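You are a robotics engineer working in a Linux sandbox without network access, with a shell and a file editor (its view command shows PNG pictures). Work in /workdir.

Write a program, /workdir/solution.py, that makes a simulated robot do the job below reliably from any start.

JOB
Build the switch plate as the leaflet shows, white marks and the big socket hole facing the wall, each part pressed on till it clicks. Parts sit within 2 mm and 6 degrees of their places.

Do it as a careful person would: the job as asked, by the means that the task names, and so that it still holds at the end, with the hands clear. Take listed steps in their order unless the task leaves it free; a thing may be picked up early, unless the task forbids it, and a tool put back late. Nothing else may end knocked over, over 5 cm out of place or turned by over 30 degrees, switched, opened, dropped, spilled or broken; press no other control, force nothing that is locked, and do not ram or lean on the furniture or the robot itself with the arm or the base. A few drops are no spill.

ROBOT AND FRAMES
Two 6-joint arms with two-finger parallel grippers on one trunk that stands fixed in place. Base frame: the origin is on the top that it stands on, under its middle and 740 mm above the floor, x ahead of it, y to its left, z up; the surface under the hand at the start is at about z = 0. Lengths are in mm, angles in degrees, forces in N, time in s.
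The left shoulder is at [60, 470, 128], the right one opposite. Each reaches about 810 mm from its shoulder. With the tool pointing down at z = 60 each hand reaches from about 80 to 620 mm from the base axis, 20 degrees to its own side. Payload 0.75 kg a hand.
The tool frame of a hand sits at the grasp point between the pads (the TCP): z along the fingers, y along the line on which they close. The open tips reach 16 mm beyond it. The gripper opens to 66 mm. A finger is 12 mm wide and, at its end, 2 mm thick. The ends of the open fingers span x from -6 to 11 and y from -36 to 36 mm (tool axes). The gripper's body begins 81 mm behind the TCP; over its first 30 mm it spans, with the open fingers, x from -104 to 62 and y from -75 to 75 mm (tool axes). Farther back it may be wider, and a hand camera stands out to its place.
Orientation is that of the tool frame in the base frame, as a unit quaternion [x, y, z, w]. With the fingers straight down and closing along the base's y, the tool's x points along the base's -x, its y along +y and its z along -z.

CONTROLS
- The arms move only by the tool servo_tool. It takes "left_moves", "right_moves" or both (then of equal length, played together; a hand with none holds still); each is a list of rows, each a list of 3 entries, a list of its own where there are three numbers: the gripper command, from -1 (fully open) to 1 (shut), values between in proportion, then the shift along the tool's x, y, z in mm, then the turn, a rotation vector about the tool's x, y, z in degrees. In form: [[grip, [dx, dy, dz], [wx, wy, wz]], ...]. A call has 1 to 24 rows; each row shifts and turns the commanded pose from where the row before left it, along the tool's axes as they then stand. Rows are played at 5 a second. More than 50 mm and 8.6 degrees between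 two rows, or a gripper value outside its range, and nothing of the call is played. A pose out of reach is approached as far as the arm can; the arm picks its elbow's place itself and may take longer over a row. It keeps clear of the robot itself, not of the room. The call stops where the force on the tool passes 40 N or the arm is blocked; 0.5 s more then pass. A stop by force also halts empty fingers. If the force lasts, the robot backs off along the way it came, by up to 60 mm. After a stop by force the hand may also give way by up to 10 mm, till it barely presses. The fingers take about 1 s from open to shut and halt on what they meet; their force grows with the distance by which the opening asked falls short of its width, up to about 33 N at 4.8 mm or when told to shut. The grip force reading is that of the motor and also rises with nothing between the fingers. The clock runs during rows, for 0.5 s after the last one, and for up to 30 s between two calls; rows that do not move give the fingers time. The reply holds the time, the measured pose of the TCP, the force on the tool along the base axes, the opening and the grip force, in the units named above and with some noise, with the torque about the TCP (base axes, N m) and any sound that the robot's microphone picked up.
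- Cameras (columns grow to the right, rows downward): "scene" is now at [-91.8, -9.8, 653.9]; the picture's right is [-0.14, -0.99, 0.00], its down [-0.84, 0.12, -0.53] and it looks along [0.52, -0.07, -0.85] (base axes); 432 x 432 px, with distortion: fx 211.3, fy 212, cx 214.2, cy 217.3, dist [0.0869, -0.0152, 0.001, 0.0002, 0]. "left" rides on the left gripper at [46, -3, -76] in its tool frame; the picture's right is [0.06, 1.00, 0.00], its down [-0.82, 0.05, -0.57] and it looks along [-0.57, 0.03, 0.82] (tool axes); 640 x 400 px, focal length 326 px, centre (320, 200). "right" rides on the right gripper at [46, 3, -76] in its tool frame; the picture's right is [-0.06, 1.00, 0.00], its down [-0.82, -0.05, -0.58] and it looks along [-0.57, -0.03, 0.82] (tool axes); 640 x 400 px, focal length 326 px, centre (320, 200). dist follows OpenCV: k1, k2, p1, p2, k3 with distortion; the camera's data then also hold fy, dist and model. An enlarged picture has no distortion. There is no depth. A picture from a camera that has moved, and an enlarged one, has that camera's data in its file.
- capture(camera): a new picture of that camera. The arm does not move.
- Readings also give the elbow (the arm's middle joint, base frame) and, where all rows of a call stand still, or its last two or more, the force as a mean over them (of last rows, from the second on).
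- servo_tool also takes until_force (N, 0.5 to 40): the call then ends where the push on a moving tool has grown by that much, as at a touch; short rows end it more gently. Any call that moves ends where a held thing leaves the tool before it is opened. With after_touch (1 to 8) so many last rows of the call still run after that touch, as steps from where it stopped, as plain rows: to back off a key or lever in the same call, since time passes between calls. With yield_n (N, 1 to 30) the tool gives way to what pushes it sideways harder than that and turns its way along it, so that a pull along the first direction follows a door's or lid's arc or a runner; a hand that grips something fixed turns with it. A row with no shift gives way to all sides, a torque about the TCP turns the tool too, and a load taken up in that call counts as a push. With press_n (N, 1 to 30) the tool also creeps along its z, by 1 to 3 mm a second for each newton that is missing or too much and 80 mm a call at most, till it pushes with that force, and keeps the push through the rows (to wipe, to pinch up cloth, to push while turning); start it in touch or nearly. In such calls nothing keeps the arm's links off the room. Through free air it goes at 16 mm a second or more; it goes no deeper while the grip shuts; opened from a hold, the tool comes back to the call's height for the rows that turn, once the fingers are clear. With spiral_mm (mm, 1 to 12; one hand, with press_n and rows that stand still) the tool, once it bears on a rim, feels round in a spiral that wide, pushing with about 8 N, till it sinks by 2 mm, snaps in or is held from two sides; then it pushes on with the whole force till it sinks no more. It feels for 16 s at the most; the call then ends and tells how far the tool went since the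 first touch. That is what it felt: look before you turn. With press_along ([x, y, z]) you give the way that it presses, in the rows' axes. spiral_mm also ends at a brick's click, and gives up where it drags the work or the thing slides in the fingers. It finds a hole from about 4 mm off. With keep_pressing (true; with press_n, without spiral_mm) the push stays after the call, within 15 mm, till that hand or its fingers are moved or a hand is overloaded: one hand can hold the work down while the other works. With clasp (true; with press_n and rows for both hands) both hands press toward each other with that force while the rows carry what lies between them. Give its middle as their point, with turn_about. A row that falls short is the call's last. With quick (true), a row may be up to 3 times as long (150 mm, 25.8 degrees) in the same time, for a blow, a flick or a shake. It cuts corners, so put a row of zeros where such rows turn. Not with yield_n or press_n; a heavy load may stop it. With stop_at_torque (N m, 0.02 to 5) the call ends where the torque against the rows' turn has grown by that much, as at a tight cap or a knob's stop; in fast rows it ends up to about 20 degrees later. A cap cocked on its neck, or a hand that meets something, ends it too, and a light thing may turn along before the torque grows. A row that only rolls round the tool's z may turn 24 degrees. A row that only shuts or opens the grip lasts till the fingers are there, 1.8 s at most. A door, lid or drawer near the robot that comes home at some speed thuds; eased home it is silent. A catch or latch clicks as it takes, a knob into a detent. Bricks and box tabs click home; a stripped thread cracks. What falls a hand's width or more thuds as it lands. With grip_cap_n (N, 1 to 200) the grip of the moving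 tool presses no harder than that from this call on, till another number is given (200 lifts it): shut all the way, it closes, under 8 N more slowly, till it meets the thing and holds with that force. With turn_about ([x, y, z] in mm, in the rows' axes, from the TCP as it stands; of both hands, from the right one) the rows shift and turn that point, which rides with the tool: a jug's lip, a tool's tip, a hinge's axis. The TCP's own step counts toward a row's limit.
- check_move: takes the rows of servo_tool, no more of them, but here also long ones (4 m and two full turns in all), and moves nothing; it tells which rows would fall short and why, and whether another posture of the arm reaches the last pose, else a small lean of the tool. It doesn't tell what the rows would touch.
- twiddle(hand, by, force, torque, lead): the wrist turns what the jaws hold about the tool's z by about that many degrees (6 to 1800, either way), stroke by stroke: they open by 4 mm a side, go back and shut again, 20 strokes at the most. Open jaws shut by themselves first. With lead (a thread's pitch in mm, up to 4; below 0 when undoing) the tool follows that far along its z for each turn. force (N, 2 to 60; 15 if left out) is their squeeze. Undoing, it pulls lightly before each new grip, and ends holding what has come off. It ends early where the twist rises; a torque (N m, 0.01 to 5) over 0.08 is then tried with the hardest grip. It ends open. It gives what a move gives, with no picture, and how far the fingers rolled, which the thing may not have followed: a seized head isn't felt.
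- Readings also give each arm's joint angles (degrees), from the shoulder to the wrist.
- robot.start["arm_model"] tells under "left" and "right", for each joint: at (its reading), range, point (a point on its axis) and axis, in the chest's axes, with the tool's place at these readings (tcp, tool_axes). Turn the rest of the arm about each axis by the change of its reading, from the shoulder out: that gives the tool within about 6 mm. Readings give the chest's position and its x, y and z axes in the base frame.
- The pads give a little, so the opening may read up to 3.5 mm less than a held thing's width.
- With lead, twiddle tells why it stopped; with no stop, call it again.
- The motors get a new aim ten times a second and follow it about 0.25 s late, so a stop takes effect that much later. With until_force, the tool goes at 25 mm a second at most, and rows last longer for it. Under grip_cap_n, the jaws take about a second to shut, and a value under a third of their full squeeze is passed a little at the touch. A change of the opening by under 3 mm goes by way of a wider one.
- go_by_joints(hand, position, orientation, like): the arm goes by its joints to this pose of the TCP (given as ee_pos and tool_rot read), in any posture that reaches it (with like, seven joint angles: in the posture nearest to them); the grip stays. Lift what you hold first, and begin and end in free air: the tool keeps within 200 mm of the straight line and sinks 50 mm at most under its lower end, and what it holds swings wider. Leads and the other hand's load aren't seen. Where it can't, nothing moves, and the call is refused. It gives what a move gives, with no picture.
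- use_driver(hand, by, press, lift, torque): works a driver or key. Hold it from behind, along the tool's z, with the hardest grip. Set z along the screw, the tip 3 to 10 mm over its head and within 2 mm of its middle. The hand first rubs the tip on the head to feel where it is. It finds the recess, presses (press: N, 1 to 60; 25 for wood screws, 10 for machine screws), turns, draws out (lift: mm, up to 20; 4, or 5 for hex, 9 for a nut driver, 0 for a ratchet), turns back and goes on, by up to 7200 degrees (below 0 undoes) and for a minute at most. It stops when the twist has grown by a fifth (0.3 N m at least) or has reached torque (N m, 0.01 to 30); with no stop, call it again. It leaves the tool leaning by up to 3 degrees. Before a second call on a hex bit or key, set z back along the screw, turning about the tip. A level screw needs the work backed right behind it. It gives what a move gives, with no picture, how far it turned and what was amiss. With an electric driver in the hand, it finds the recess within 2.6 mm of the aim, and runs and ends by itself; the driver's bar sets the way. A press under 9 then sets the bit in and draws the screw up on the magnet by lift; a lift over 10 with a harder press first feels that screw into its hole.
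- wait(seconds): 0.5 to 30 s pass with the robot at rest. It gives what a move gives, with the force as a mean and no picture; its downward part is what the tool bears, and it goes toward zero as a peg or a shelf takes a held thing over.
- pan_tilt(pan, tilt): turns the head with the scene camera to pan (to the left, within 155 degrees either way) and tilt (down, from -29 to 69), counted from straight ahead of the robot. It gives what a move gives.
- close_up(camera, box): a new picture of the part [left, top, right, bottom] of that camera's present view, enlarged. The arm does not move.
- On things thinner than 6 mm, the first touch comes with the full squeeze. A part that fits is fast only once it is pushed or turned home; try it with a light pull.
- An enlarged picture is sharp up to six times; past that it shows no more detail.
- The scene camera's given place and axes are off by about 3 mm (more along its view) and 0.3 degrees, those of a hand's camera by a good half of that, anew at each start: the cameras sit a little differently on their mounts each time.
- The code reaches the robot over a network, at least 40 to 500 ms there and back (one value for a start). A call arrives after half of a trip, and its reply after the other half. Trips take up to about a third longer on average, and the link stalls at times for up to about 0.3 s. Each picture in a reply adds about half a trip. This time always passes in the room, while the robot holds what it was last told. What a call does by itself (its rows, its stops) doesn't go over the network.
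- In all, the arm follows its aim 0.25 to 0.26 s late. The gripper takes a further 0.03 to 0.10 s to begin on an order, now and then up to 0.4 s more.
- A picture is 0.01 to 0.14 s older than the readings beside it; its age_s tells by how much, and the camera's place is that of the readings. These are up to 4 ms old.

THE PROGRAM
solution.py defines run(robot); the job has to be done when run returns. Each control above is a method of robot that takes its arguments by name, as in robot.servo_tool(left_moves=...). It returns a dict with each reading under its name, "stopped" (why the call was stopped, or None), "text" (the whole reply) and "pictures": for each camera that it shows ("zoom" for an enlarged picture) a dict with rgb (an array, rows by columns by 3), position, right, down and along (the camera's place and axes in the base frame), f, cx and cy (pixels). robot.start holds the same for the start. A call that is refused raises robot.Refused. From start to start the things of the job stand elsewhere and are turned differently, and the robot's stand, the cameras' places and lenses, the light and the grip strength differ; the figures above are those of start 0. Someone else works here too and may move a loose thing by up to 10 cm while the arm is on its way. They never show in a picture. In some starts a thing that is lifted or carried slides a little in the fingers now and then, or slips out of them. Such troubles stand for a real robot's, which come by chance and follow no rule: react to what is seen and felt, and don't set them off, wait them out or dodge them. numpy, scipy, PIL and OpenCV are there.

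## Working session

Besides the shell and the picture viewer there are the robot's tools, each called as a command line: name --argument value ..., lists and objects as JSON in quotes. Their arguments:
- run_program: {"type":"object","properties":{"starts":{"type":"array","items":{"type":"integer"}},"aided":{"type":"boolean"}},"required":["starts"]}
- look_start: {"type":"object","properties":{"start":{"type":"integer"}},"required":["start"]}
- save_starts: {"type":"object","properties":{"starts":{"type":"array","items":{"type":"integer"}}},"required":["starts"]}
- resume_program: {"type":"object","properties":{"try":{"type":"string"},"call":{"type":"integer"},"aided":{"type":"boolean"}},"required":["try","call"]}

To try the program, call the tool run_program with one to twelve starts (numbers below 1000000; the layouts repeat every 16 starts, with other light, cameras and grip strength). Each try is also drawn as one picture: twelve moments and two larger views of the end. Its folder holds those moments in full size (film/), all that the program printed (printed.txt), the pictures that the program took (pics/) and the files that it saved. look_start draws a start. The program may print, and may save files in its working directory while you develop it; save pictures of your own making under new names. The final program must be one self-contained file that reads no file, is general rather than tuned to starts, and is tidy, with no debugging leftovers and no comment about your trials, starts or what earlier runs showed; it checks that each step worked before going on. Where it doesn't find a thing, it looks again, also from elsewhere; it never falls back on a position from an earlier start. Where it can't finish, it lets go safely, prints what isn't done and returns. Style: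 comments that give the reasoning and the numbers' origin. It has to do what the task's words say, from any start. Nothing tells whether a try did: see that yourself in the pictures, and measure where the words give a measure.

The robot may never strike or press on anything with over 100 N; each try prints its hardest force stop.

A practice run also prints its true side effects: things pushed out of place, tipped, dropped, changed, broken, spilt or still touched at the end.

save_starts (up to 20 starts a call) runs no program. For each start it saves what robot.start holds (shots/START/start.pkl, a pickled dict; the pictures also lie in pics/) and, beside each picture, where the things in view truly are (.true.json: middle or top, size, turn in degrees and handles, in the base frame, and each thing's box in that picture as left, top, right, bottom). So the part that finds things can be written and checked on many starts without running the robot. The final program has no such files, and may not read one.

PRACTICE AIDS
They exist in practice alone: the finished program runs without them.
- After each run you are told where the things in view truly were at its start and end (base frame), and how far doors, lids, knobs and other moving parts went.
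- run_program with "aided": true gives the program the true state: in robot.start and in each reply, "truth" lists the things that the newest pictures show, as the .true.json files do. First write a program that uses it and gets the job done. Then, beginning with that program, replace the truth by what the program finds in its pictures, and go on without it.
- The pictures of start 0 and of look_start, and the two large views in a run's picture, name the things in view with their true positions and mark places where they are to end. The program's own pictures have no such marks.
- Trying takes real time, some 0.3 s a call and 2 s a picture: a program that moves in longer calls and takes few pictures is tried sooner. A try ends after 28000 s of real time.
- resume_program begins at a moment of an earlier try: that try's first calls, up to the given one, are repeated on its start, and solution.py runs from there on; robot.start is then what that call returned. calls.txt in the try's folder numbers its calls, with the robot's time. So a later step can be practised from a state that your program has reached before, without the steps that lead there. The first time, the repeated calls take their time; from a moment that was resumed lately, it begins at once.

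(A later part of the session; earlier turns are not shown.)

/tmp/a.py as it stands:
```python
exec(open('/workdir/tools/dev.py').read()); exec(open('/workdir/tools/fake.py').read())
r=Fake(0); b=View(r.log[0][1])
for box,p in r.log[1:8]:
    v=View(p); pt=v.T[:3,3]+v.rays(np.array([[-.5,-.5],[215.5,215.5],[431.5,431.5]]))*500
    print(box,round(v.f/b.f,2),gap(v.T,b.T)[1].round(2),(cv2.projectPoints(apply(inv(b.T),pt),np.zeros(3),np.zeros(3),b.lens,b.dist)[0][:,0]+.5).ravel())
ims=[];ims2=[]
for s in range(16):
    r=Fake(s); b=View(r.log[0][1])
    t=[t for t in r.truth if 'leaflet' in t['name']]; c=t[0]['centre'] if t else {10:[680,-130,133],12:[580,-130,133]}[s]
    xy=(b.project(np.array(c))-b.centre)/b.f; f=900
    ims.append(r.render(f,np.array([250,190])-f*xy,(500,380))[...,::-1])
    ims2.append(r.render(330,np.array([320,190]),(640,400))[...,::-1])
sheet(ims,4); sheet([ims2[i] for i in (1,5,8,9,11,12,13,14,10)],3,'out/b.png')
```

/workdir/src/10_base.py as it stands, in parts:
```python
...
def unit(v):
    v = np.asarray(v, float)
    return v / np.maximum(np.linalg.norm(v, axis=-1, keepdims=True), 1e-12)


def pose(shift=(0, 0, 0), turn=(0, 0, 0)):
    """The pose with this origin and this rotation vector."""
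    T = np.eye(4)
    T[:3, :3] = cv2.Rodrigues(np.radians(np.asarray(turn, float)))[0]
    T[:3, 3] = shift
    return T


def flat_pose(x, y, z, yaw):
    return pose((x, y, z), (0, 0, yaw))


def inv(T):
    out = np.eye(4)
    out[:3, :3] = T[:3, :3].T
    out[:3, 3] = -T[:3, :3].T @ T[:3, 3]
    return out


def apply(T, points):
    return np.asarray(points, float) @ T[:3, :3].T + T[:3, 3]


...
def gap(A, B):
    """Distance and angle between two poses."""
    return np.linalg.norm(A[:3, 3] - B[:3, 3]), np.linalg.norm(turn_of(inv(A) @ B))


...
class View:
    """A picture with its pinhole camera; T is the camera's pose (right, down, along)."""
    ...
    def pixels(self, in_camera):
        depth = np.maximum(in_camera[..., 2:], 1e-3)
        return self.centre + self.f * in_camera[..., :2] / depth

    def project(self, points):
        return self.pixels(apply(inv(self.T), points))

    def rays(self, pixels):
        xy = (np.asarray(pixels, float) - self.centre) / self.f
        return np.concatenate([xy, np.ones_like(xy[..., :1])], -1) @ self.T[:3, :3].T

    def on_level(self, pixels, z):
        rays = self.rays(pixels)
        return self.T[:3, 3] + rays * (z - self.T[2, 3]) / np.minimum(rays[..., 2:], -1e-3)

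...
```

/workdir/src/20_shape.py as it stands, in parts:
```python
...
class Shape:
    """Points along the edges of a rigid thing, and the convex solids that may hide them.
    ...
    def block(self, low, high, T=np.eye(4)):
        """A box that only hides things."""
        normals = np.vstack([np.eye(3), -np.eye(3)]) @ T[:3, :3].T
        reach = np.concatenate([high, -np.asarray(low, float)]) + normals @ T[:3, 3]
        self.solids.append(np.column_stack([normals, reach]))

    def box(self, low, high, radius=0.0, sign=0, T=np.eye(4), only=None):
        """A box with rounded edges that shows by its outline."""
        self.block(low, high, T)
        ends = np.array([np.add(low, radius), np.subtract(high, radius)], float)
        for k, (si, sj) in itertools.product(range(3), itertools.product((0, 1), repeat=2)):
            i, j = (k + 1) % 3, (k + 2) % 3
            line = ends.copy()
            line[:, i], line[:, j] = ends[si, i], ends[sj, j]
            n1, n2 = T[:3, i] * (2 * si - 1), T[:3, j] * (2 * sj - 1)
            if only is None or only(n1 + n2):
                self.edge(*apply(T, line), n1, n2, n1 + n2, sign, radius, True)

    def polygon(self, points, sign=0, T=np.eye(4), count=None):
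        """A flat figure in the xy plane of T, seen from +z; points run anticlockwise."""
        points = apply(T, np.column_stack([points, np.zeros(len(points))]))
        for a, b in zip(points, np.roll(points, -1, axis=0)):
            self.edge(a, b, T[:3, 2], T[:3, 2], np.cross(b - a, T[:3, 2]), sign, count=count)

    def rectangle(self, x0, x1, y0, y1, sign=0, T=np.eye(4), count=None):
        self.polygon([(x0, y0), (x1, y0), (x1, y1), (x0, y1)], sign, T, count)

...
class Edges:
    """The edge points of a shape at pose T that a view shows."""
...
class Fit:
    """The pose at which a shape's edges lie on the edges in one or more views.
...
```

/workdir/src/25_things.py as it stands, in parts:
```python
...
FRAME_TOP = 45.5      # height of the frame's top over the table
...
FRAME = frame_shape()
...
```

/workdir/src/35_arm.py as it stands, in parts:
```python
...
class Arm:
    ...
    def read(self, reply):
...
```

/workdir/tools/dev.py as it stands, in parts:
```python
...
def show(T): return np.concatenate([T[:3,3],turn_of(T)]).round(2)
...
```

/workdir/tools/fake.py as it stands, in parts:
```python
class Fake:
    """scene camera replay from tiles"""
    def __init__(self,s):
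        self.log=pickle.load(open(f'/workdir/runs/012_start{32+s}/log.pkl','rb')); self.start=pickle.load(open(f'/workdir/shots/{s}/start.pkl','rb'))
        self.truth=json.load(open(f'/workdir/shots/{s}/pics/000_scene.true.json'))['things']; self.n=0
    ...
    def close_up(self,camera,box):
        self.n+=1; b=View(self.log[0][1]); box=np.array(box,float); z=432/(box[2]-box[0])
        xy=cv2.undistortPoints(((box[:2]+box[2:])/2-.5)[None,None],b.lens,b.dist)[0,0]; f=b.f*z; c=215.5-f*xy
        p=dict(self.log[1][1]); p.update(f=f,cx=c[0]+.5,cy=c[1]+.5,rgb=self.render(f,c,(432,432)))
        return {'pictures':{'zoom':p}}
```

View /workdir/out/a.png

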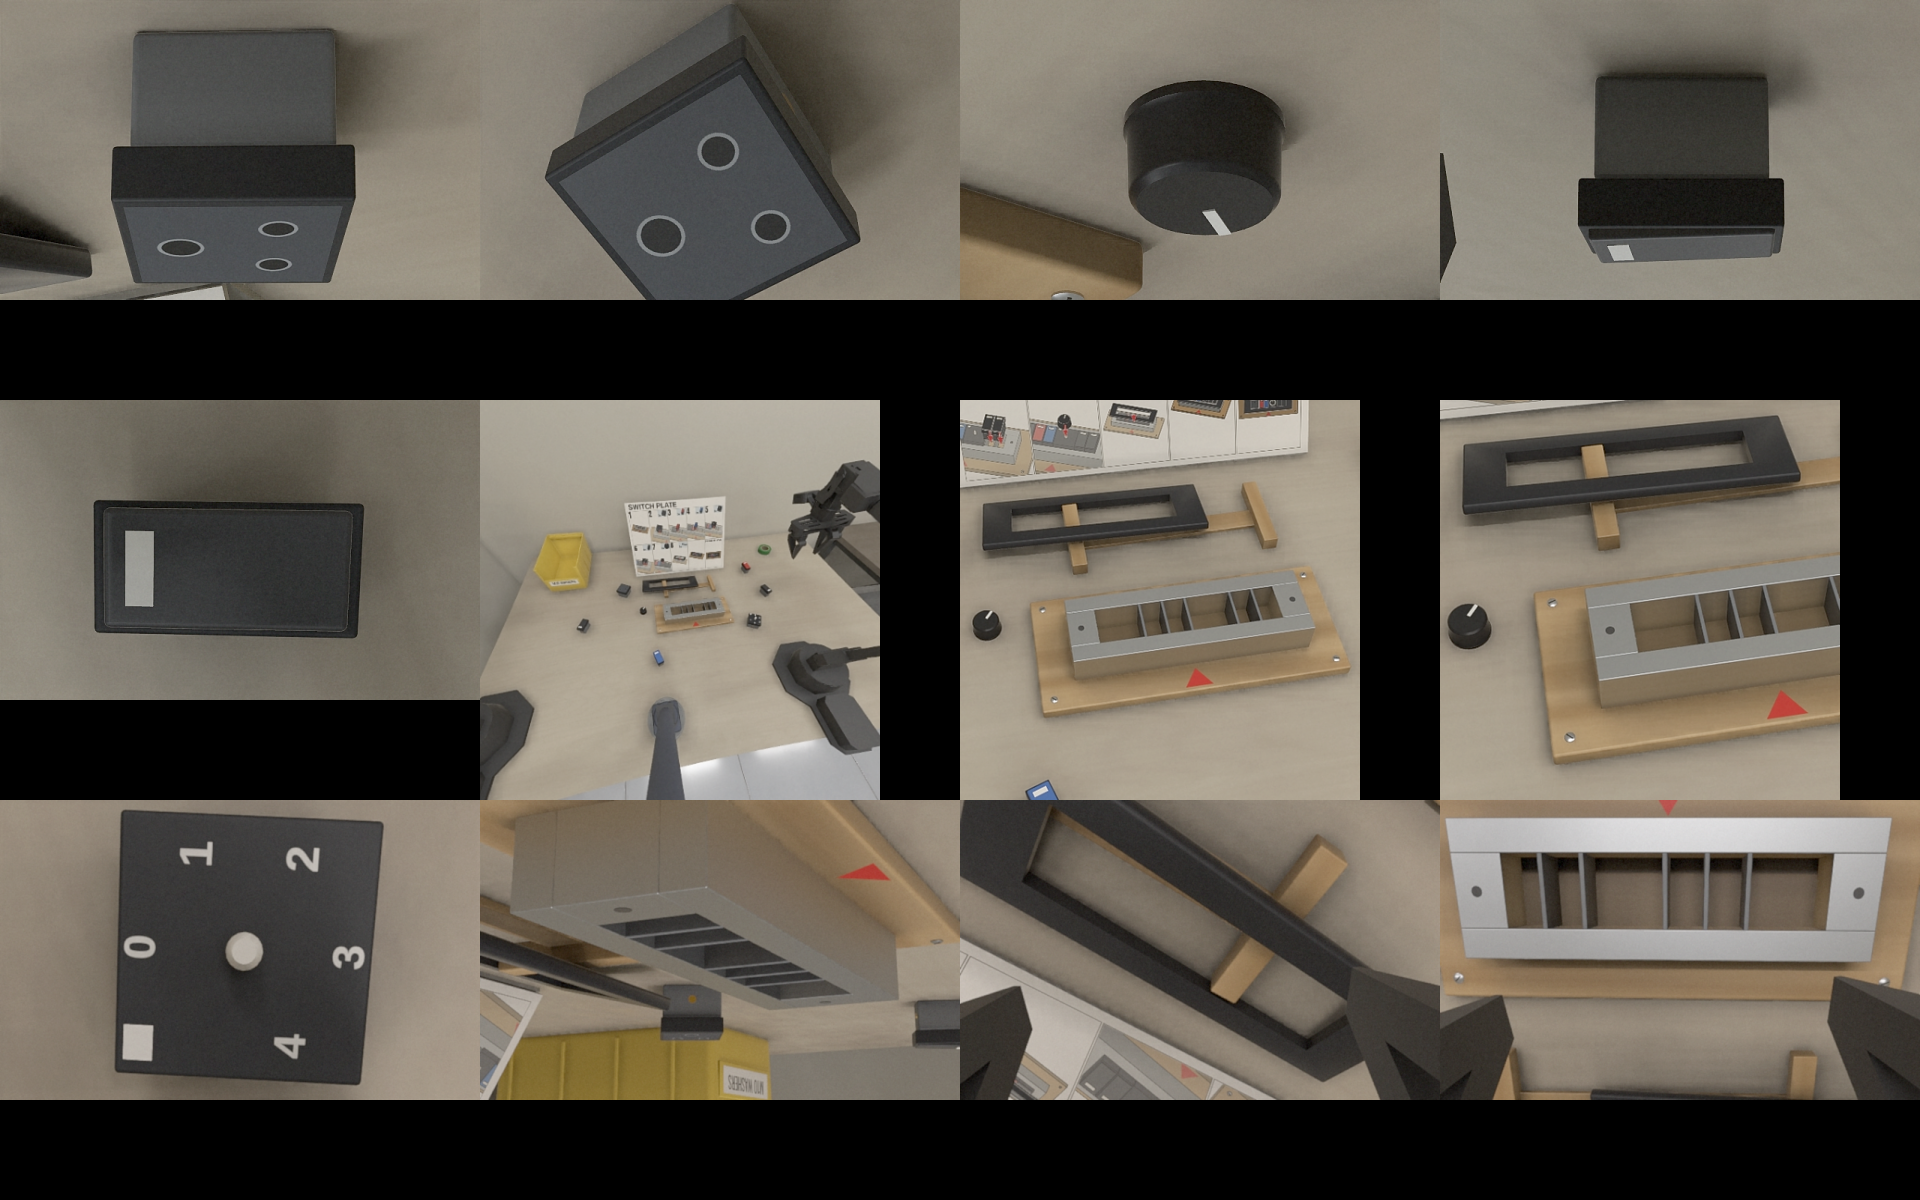

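View /workdir/out/b.png

```text
The path /workdir/out/b.png does not exist. Please provide a valid path.
```

```bash
cd /workdir && sed -i "s#open(f'/workdir/runs/012_start{32+s}/log.pkl'#open(f'/workdir/runs/{12+s//8:03d}_start{32+s}/log.pkl'#" tools/fake.py && python3 /tmp/a.py >/dev/null && echo ok
```

```text
ok
```

View /workdir/out/a.png

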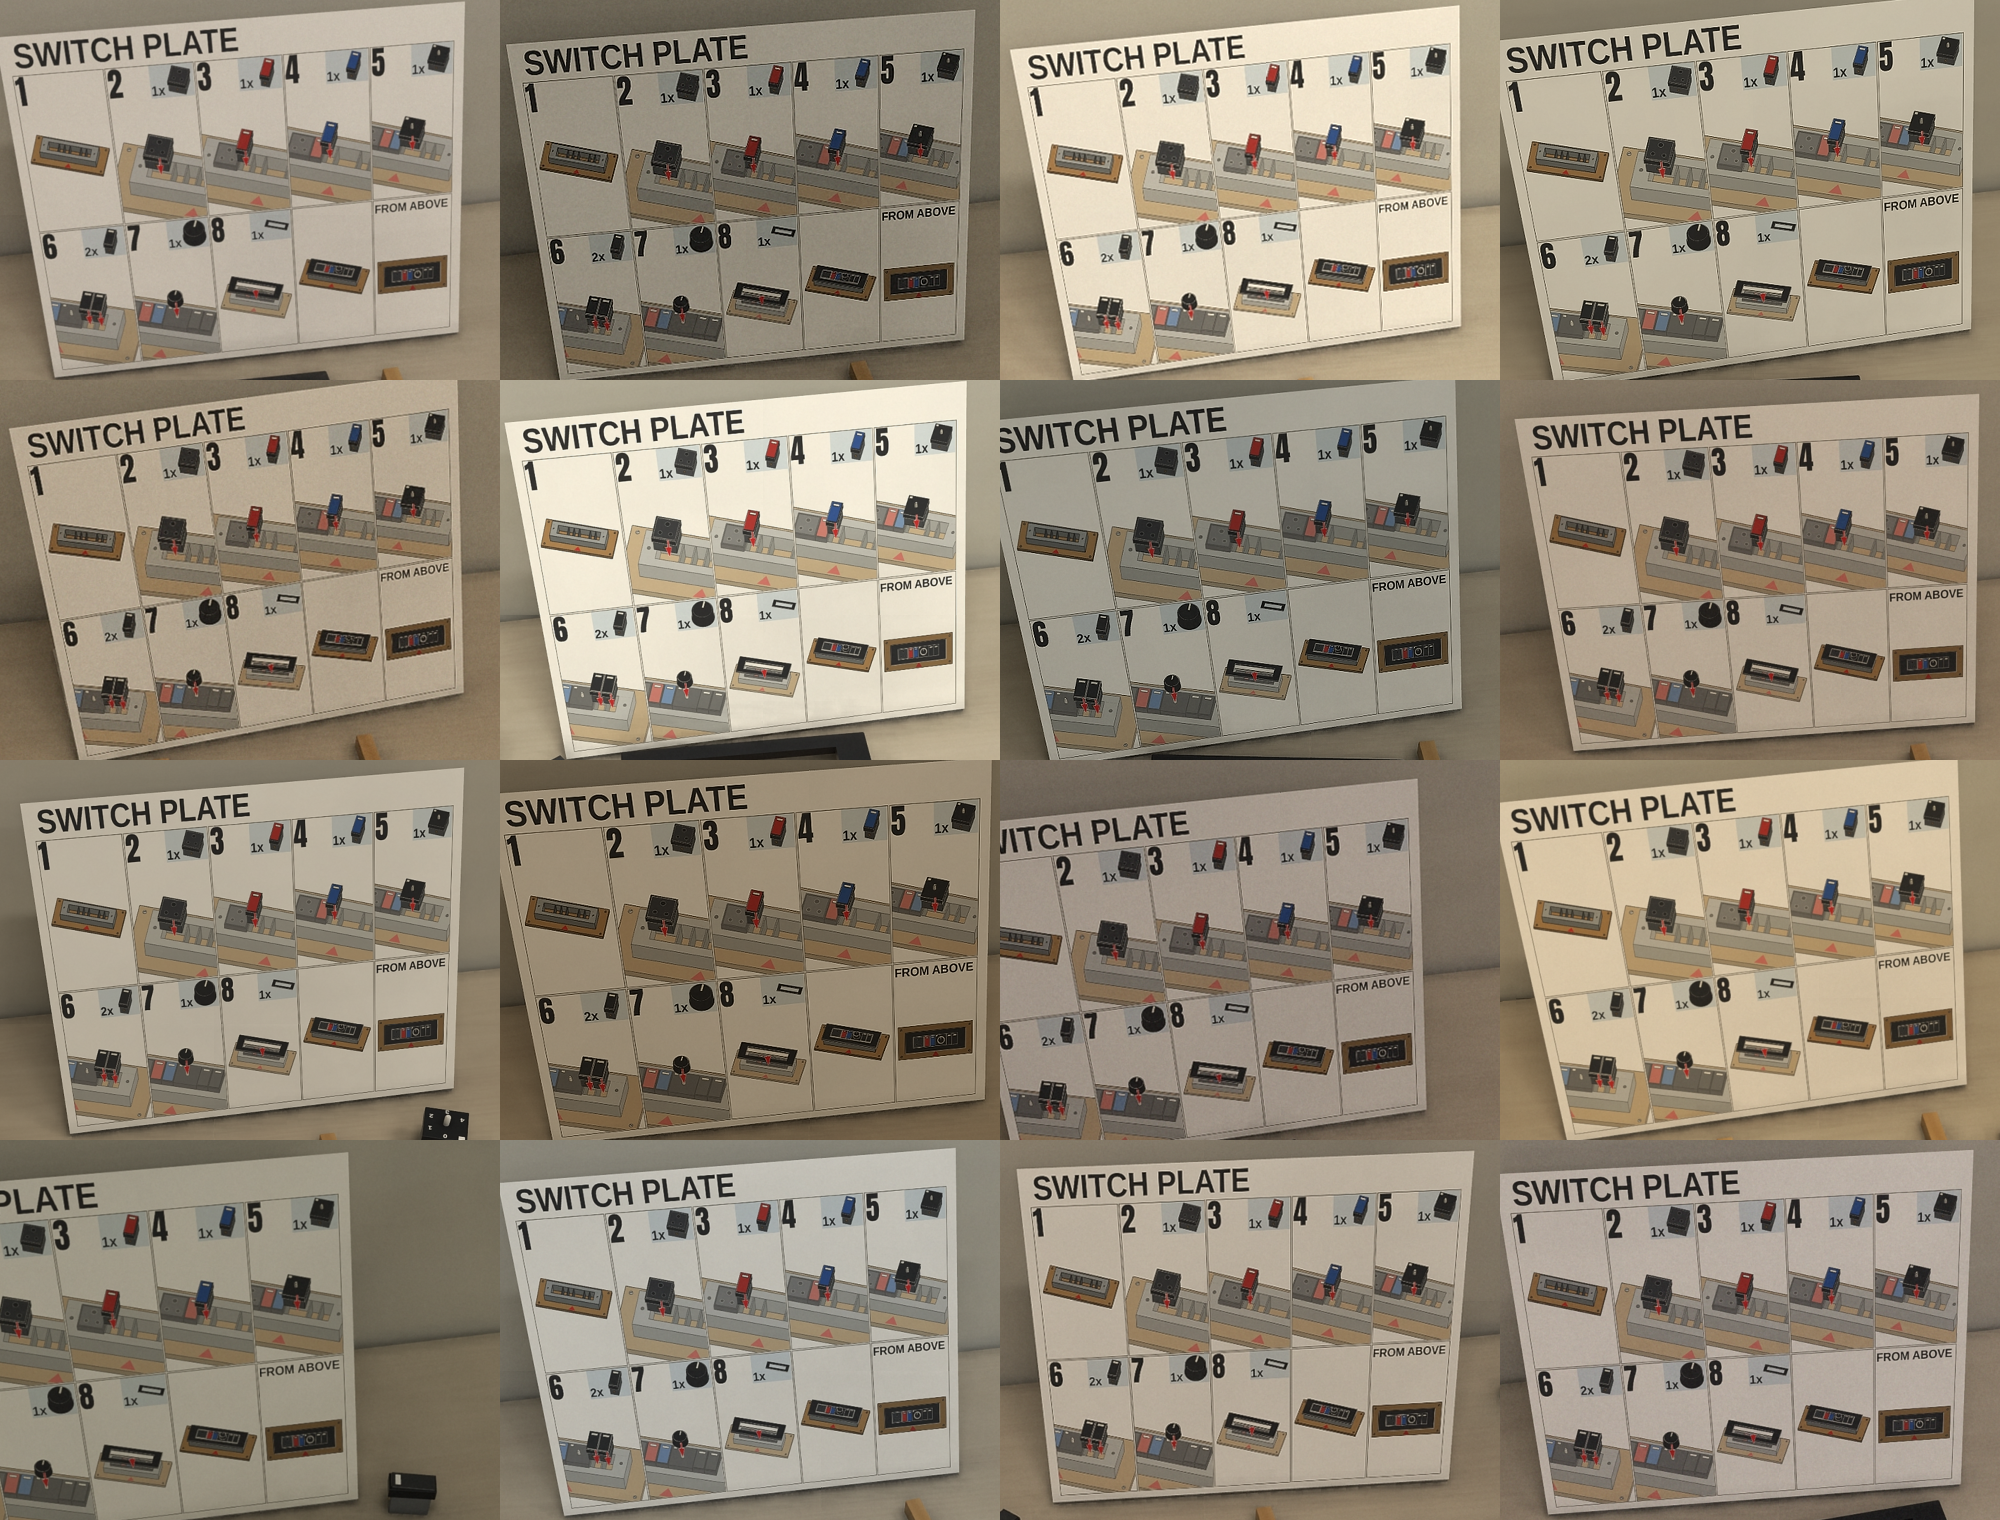

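View /workdir/out/b.png

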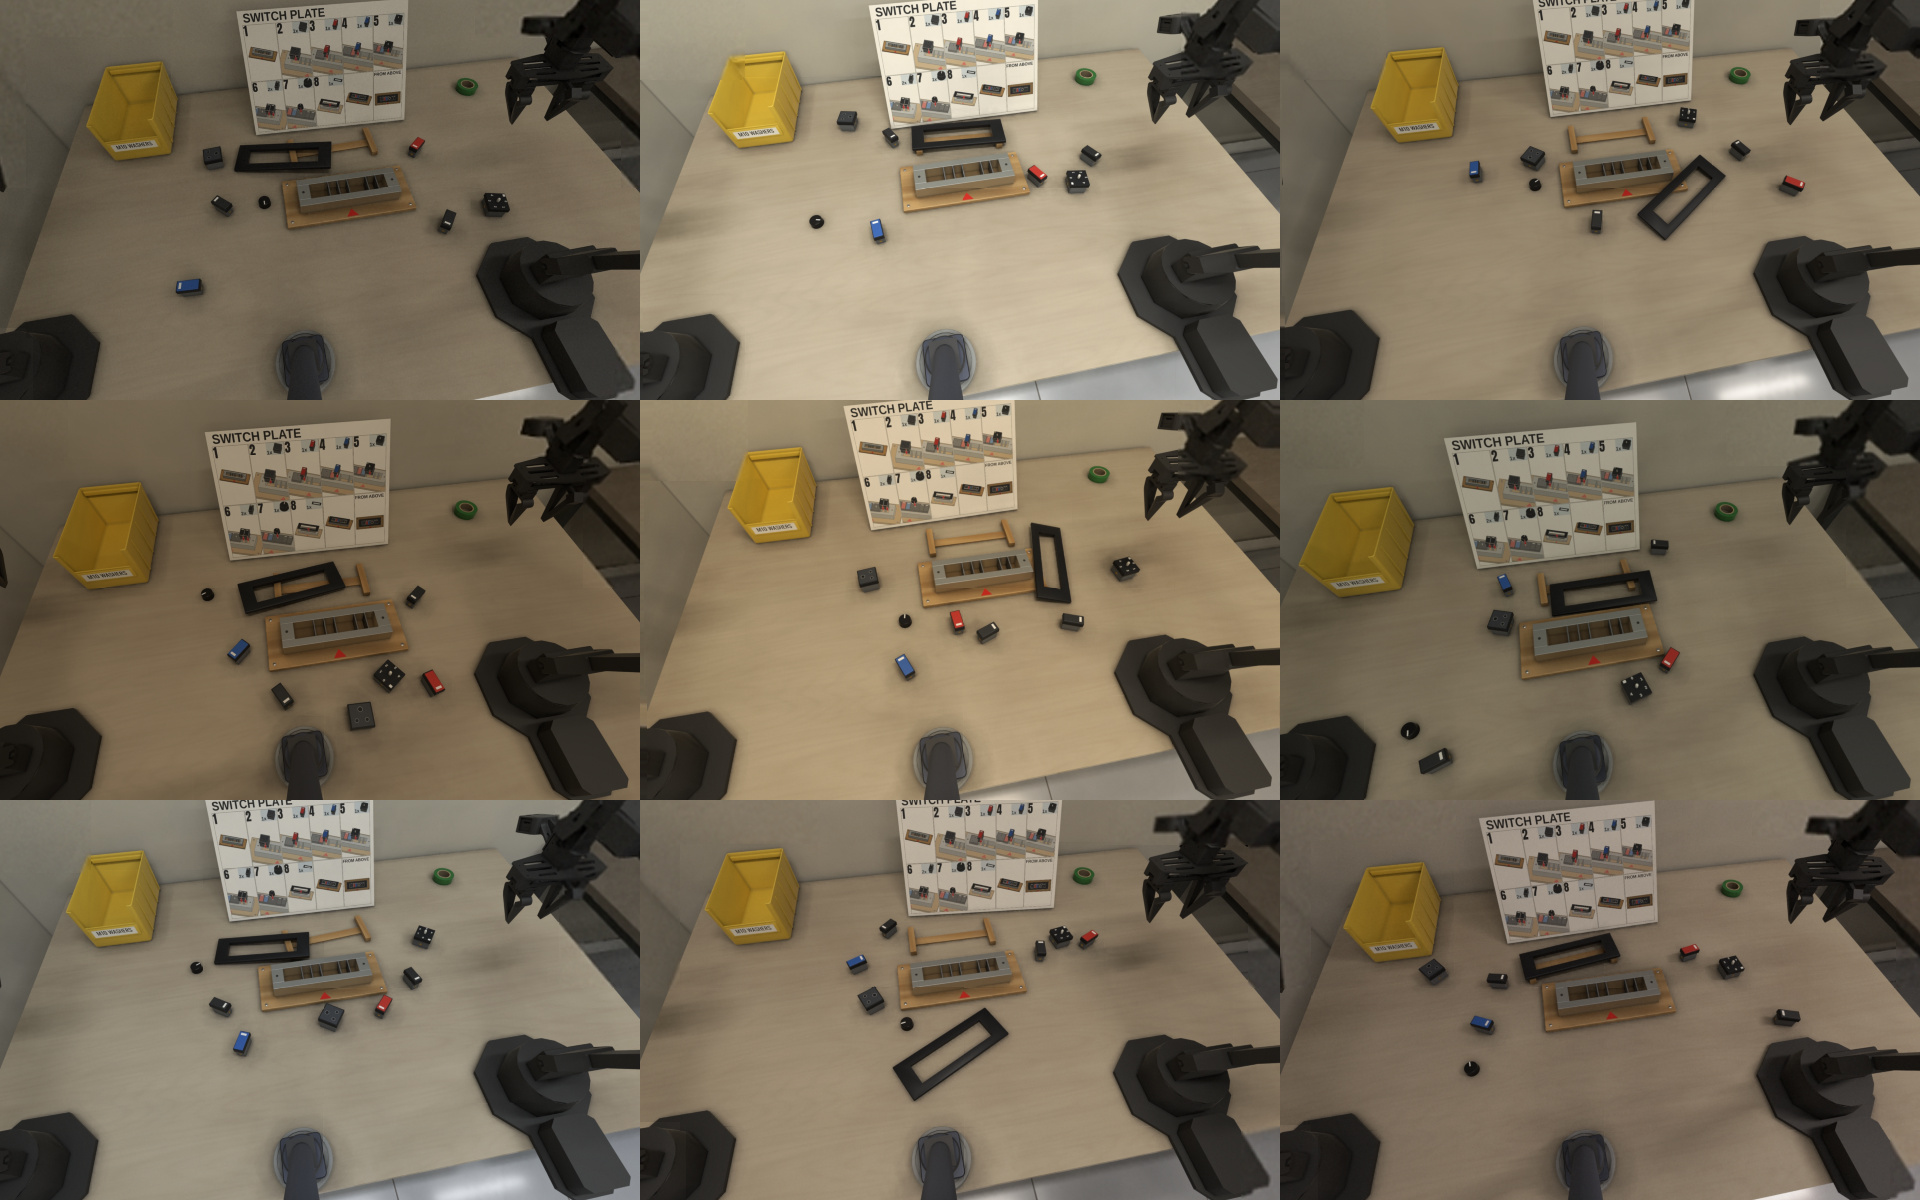

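```bash
cd /workdir
cat >> src/20_shape.py <<'E'

def sweep(view, shape, poses, reach, slack, blockers=()):
    """Slides a shape's edges across the picture, by up to reach mm from each of the poses.

    Gives (score, pose, swing) for each, best first. The score is the share of edge points that have
    a step of their direction within about slack mm; swing is the turn about the camera that takes
    the pose to where it scores that.
    """
    scale = view.f / np.median([apply(inv(view.T), T[:3, 3])[2] for T in poses])
    shrink = min(1.0, 1.5 / (slack * scale))
    span = int(reach * scale * shrink) + 1
    small = cv2.resize(view.log, None, fx=shrink, fy=shrink, interpolation=cv2.INTER_AREA)
    right, down = (cv2.Scharr(small, -1, *axis) / 16 for axis in ((1, 0), (0, 1)))
    step = np.mean(right ** 2 + down ** 2, axis=2) + 1e-9
    maps = []
    for angle in np.arange(16) * np.pi / 8:
        slope = right * float(np.cos(angle)) + down * float(np.sin(angle))
        aligned = (np.mean(slope ** 2, axis=2) / step) ** 5 * (slope.mean(axis=2) > 0)
        maps.append(aligned * np.clip((np.sqrt(step) - 0.03) / 0.12, 0, 1))
    maps += [np.maximum(maps[k], maps[k - 8]) for k in range(16)]
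    maps = np.array([np.pad(cv2.blur(cv2.dilate(m, np.ones((3, 3))), (3, 3)), span + 2) for m in maps])
    windows = np.lib.stride_tricks.sliding_window_view(maps, (2 * span + 1,) * 2, axis=(1, 2))
    results, eye = [], pose(view.T[:3, 3])
    for T in poses:
        edges = Edges(view, shape, T, blockers)
        if len(edges.points) < 12:
            continue
        angle = np.arctan2(edges.normal[:, 1], edges.normal[:, 0]) + np.pi * (edges.sign < 0)
        layer = np.round(angle * 8 / np.pi).astype(int) % 16 + 16 * (edges.sign == 0)
        column, row = ((edges.pixels + 0.5) * shrink).astype(int).T + 2
        scores = windows[layer, row, column].mean(axis=0)
        best = np.array(np.unravel_index(scores.argmax(), scores.shape))
        middle = edges.pixels.mean(axis=0)
        before, after = unit(view.rays([middle, middle + (best[::-1] - span) / shrink]))
        swing = eye @ pose(turn=np.degrees(np.cross(before, after))) @ inv(eye)
        results.append((scores.max(), T, swing))
    return sorted(results, key=lambda result: -result[0])


def slid(view, T, swing):
    """Pose T moved at its own height to where the swing takes it in the picture."""
    out = T.copy()
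    out[:3, 3] = view.on_level(view.project(apply(swing, T[:3, 3])), T[2, 3])
    return out

E
cat > src/15_box.py <<'E'

class Box:
    """The room that something takes up."""

    def __init__(self, low, high, T=np.eye(4)):
        self.T = T @ pose(np.add(low, high) / 2)
        self.half = np.subtract(high, low) / 2

    def distance(self, points):
        beyond = np.abs((points - self.T[:3, 3]) @ self.T[:3, :3]) - self.half
        return np.linalg.norm(np.maximum(beyond, 0), axis=-1) + np.minimum(beyond.max(axis=-1), 0)

    def corners(self, margin=0.0):
        return apply(self.T, corners(-self.half - margin, self.half + margin))

    def solid(self, margin=0.0):
        """Its six planes: normal and offset."""
        normals = np.vstack([self.T[:3, :3].T, -self.T[:3, :3].T])
        return np.column_stack([normals, normals @ self.T[:3, 3] + np.tile(self.half, 2) + margin])

E
python3 - <<'E'
s=open('/workdir/src/20_shape.py').read()
a=s.index('        normals = np.vstack([np.eye(3), -np.eye(3)])'); b=s.index('    def box(self')
s=s[:a]+'        self.solids.append(Box(low, high, T).solid())\n\n'+s[b:]
open('/workdir/src/20_shape.py','w').write(s)
E
cat > /tmp/a.py <<'E'
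exec(open('/workdir/tools/dev.py').read()); exec(open('/workdir/tools/fake.py').read())
import time
def coarse():
    s=Shape(12)
    s.rectangle(-150,150,-65,65,0,pose((0,0,-33)))
    s.rectangle(-115.9,115.9,-36,36); s.rectangle(-88.8,88.8,-19.4,19.4,1)
    s.polygon([(-13.2, -60.9), (13.2, -60.9), (0, -41.2)], 1, pose((0, 0, -33)), 3)
    s.block((-115.9, -36, -33), (115.9, 36, -0.3)); return s
C=coarse()
LF=Shape(12); LF.rectangle(-210,210,0,297,-1,pose(turn=(63,0,0)))
for s in range(16):
    r=Fake(s); b=View(r.log[0][1]); t0=time.time()
    res=sweep(b,C,[flat_pose(x,y,FRAME_TOP,a) for x in range(120,560,80) for y in range(-380,260,80) for a in range(-118,-60,7)],50,5)
    T=slid(b,*res[0][1:]); other=max(sc for sc,P,sw in res if gap(slid(b,P,sw),T)[0]>45)
    z=b.close_up(r,'scene',Box((-116,-65,-45),(116,36,0),T).corners(20))
    res2=sweep(z,FRAME,[T@pose(turn=(0,0,a)) for a in range(-8,9,2)],20,2)
    f=Fit([z],FRAME,slid(z,*res2[0][1:]),[9,9,.01,.01,.01,5],[4,2,1.5,1]); g=Fit([z],FRAME,f.T,[9,9,5,.3,.3,5],[2,1.5,1])
    res3=sweep(b,LF,[flat_pose(x,y,0,a) for x in range(420,720,60) for y in range(-320,100,60) for a in range(-106,-73,4)],40,5)
    l=Fit([b],LF,slid(b,*res3[0][1:]),[20,20,.1,.1,.1,5],[12,8])
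    t=[t for t in r.truth if 'leaflet' in t['name']]
    print(s,np.round([res[0][0],other,res2[0][0],f.share,g.share],2),show(T)[[0,1,5]],show(f.T)[[0,1,5]],show(g.T)[:5],'L',round(res3[0][0],2),show(l.T)[[0,1,5]].round(),t and (t[0]['centre'][:2],t[0]['yaw']),round(time.time()-t0,1))
E
python3 /tmp/a.py
```

```text
0 [0.76 0.67 0.94 0.98 1.  ] [ 335.12 -146.15  -90.  ] [ 341.14 -147.48  -89.81] [ 338.71 -146.72   48.98    0.06   -0.08] L 0.9 [ 591. -140.  -91.] ([682.0, -147.0], -91.0) 0.7
1 [0.85 0.71 0.94 1.   1.  ] [ 332.36 -154.32  -90.  ] [ 335.71 -151.35  -89.83] [ 336.59 -151.65   44.19   -0.16   -0.02] L 0.92 [ 572. -160.  -91.] ([671.0, -160.0], -92.0) 0.7
2 [0.85 0.69 0.92 0.98 0.99] [ 388.44 -151.11  -90.  ] [ 389.04 -151.26  -90.48] [ 390.49 -151.71   43.62    0.34   -0.  ] L 0.93 [ 626. -155.  -87.] ([721.0, -148.0], -87.0) 0.7
3 [0.86 0.74 0.95 0.94 1.  ] [ 288.04 -150.23  -90.  ] [ 289.84 -150.51  -89.85] [ 287.58 -149.69   49.18   -0.01   -0.08] L 0.89 [ 539. -139.  -92.] ([622.0, -143.0], -89.0) 0.7
4 [0.86 0.73 0.94 0.99 1.  ] [ 390.18 -157.11  -90.  ] [ 394.46 -155.26  -90.1 ] [ 392.03 -154.54   48.69    0.22   -0.37] L 0.92 [ 623. -181.  -85.] ([711.0, -169.0], -85.0) 0.7
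5 [0.83 0.66 0.86 0.86 0.93] [ 387.76 -101.54  -90.  ] [ 390.22 -103.08  -89.72] [ 387.54 -102.59   49.02   -0.22   -0.1 ] L 0.93 [ 604. -148.  -90.] ([699.0, -146.0], -90.0) 0.7
6 [0.87 0.75 0.94 1.   1.  ] [ 338.51 -143.77  -90.  ] [ 340.82 -143.67  -89.63] [ 338.89 -143.03   48.25    0.17   -0.  ] L 0.92 [571. -87. -89.] ([663.0, -95.0], -89.0) 0.7
7 [0.9  0.71 0.94 0.99 1.  ] [ 383.73 -111.38  -90.  ] [ 386.83 -111.39  -89.81] [ 388.01 -111.63   43.95   -0.15   -0.27] L 0.97 [616. -78. -94.] ([713.0, -72.0], -95.0) 0.7
8 [0.83 0.57 0.91 1.   1.  ] [ 386.82 -149.52  -90.  ] [ 390.76 -150.61  -90.36] [ 392.04 -151.02   43.86    0.26   -0.19] L 0.92 [ 640. -205.  -90.] ([732.0, -202.0], -90.0) 0.7
9 [0.86 0.65 0.93 0.91 1.  ] [ 240.16 -101.41  -90.  ] [ 241.4  -102.51  -90.56] [ 243.59 -103.14   41.4     0.18   -0.1 ] L 0.92 [490. -88. -92.] ([582.0, -84.0], -91.0) 0.7
10 [0.84 0.68 0.94 1.   1.  ] [ 328.03 -103.61  -90.  ] [ 334.66 -103.68  -90.21] [ 335.47 -103.86   44.32   -0.07    0.05] L 0.94 [561. -84. -88.] [] 0.7
11 [0.81 0.57 0.88 0.97 0.98] [ 388.38 -148.49  -90.  ] [ 392.   -150.23  -90.17] [ 389.83 -149.57   48.37    0.     -0.05] L 0.9 [612. -95. -88.] ([702.0, -93.0], -88.0) 0.7
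12 [0.82 0.65 0.94 1.   1.  ] [235.37 -45.42 -90.  ] [236.41 -46.56 -89.83] [235.9  -46.51  46.46   0.16  -0.03] L 0.89 [479.  -8. -91.] [] 0.7
13 [0.87 0.64 0.92 0.99 0.99] [387.81 -97.14 -90.  ] [390.08 -98.21 -89.9 ] [389.96 -98.17  45.66  -0.    -0.14] L 0.92 [638. -90. -91.] ([731.0, -94.0], -91.0) 0.7
14 [0.83 0.62 0.92 0.99 1.  ] [392.36 -97.14 -90.  ] [393.74 -97.55 -90.13] [391.27 -97.06  48.76   0.15  -0.2 ] L 0.95 [ 625. -201.  -95.] ([713.0, -211.0], -95.0) 0.7
15 [0.88 0.74 0.95 1.   1.  ] [ 339.21 -147.3   -90.  ] [ 340.47 -146.76  -89.89] [ 340.76 -146.85   45.07   -0.07    0.03] L 0.95 [ 564. -114.  -94.] ([658.0, -125.0], -94.0) 0.7
```

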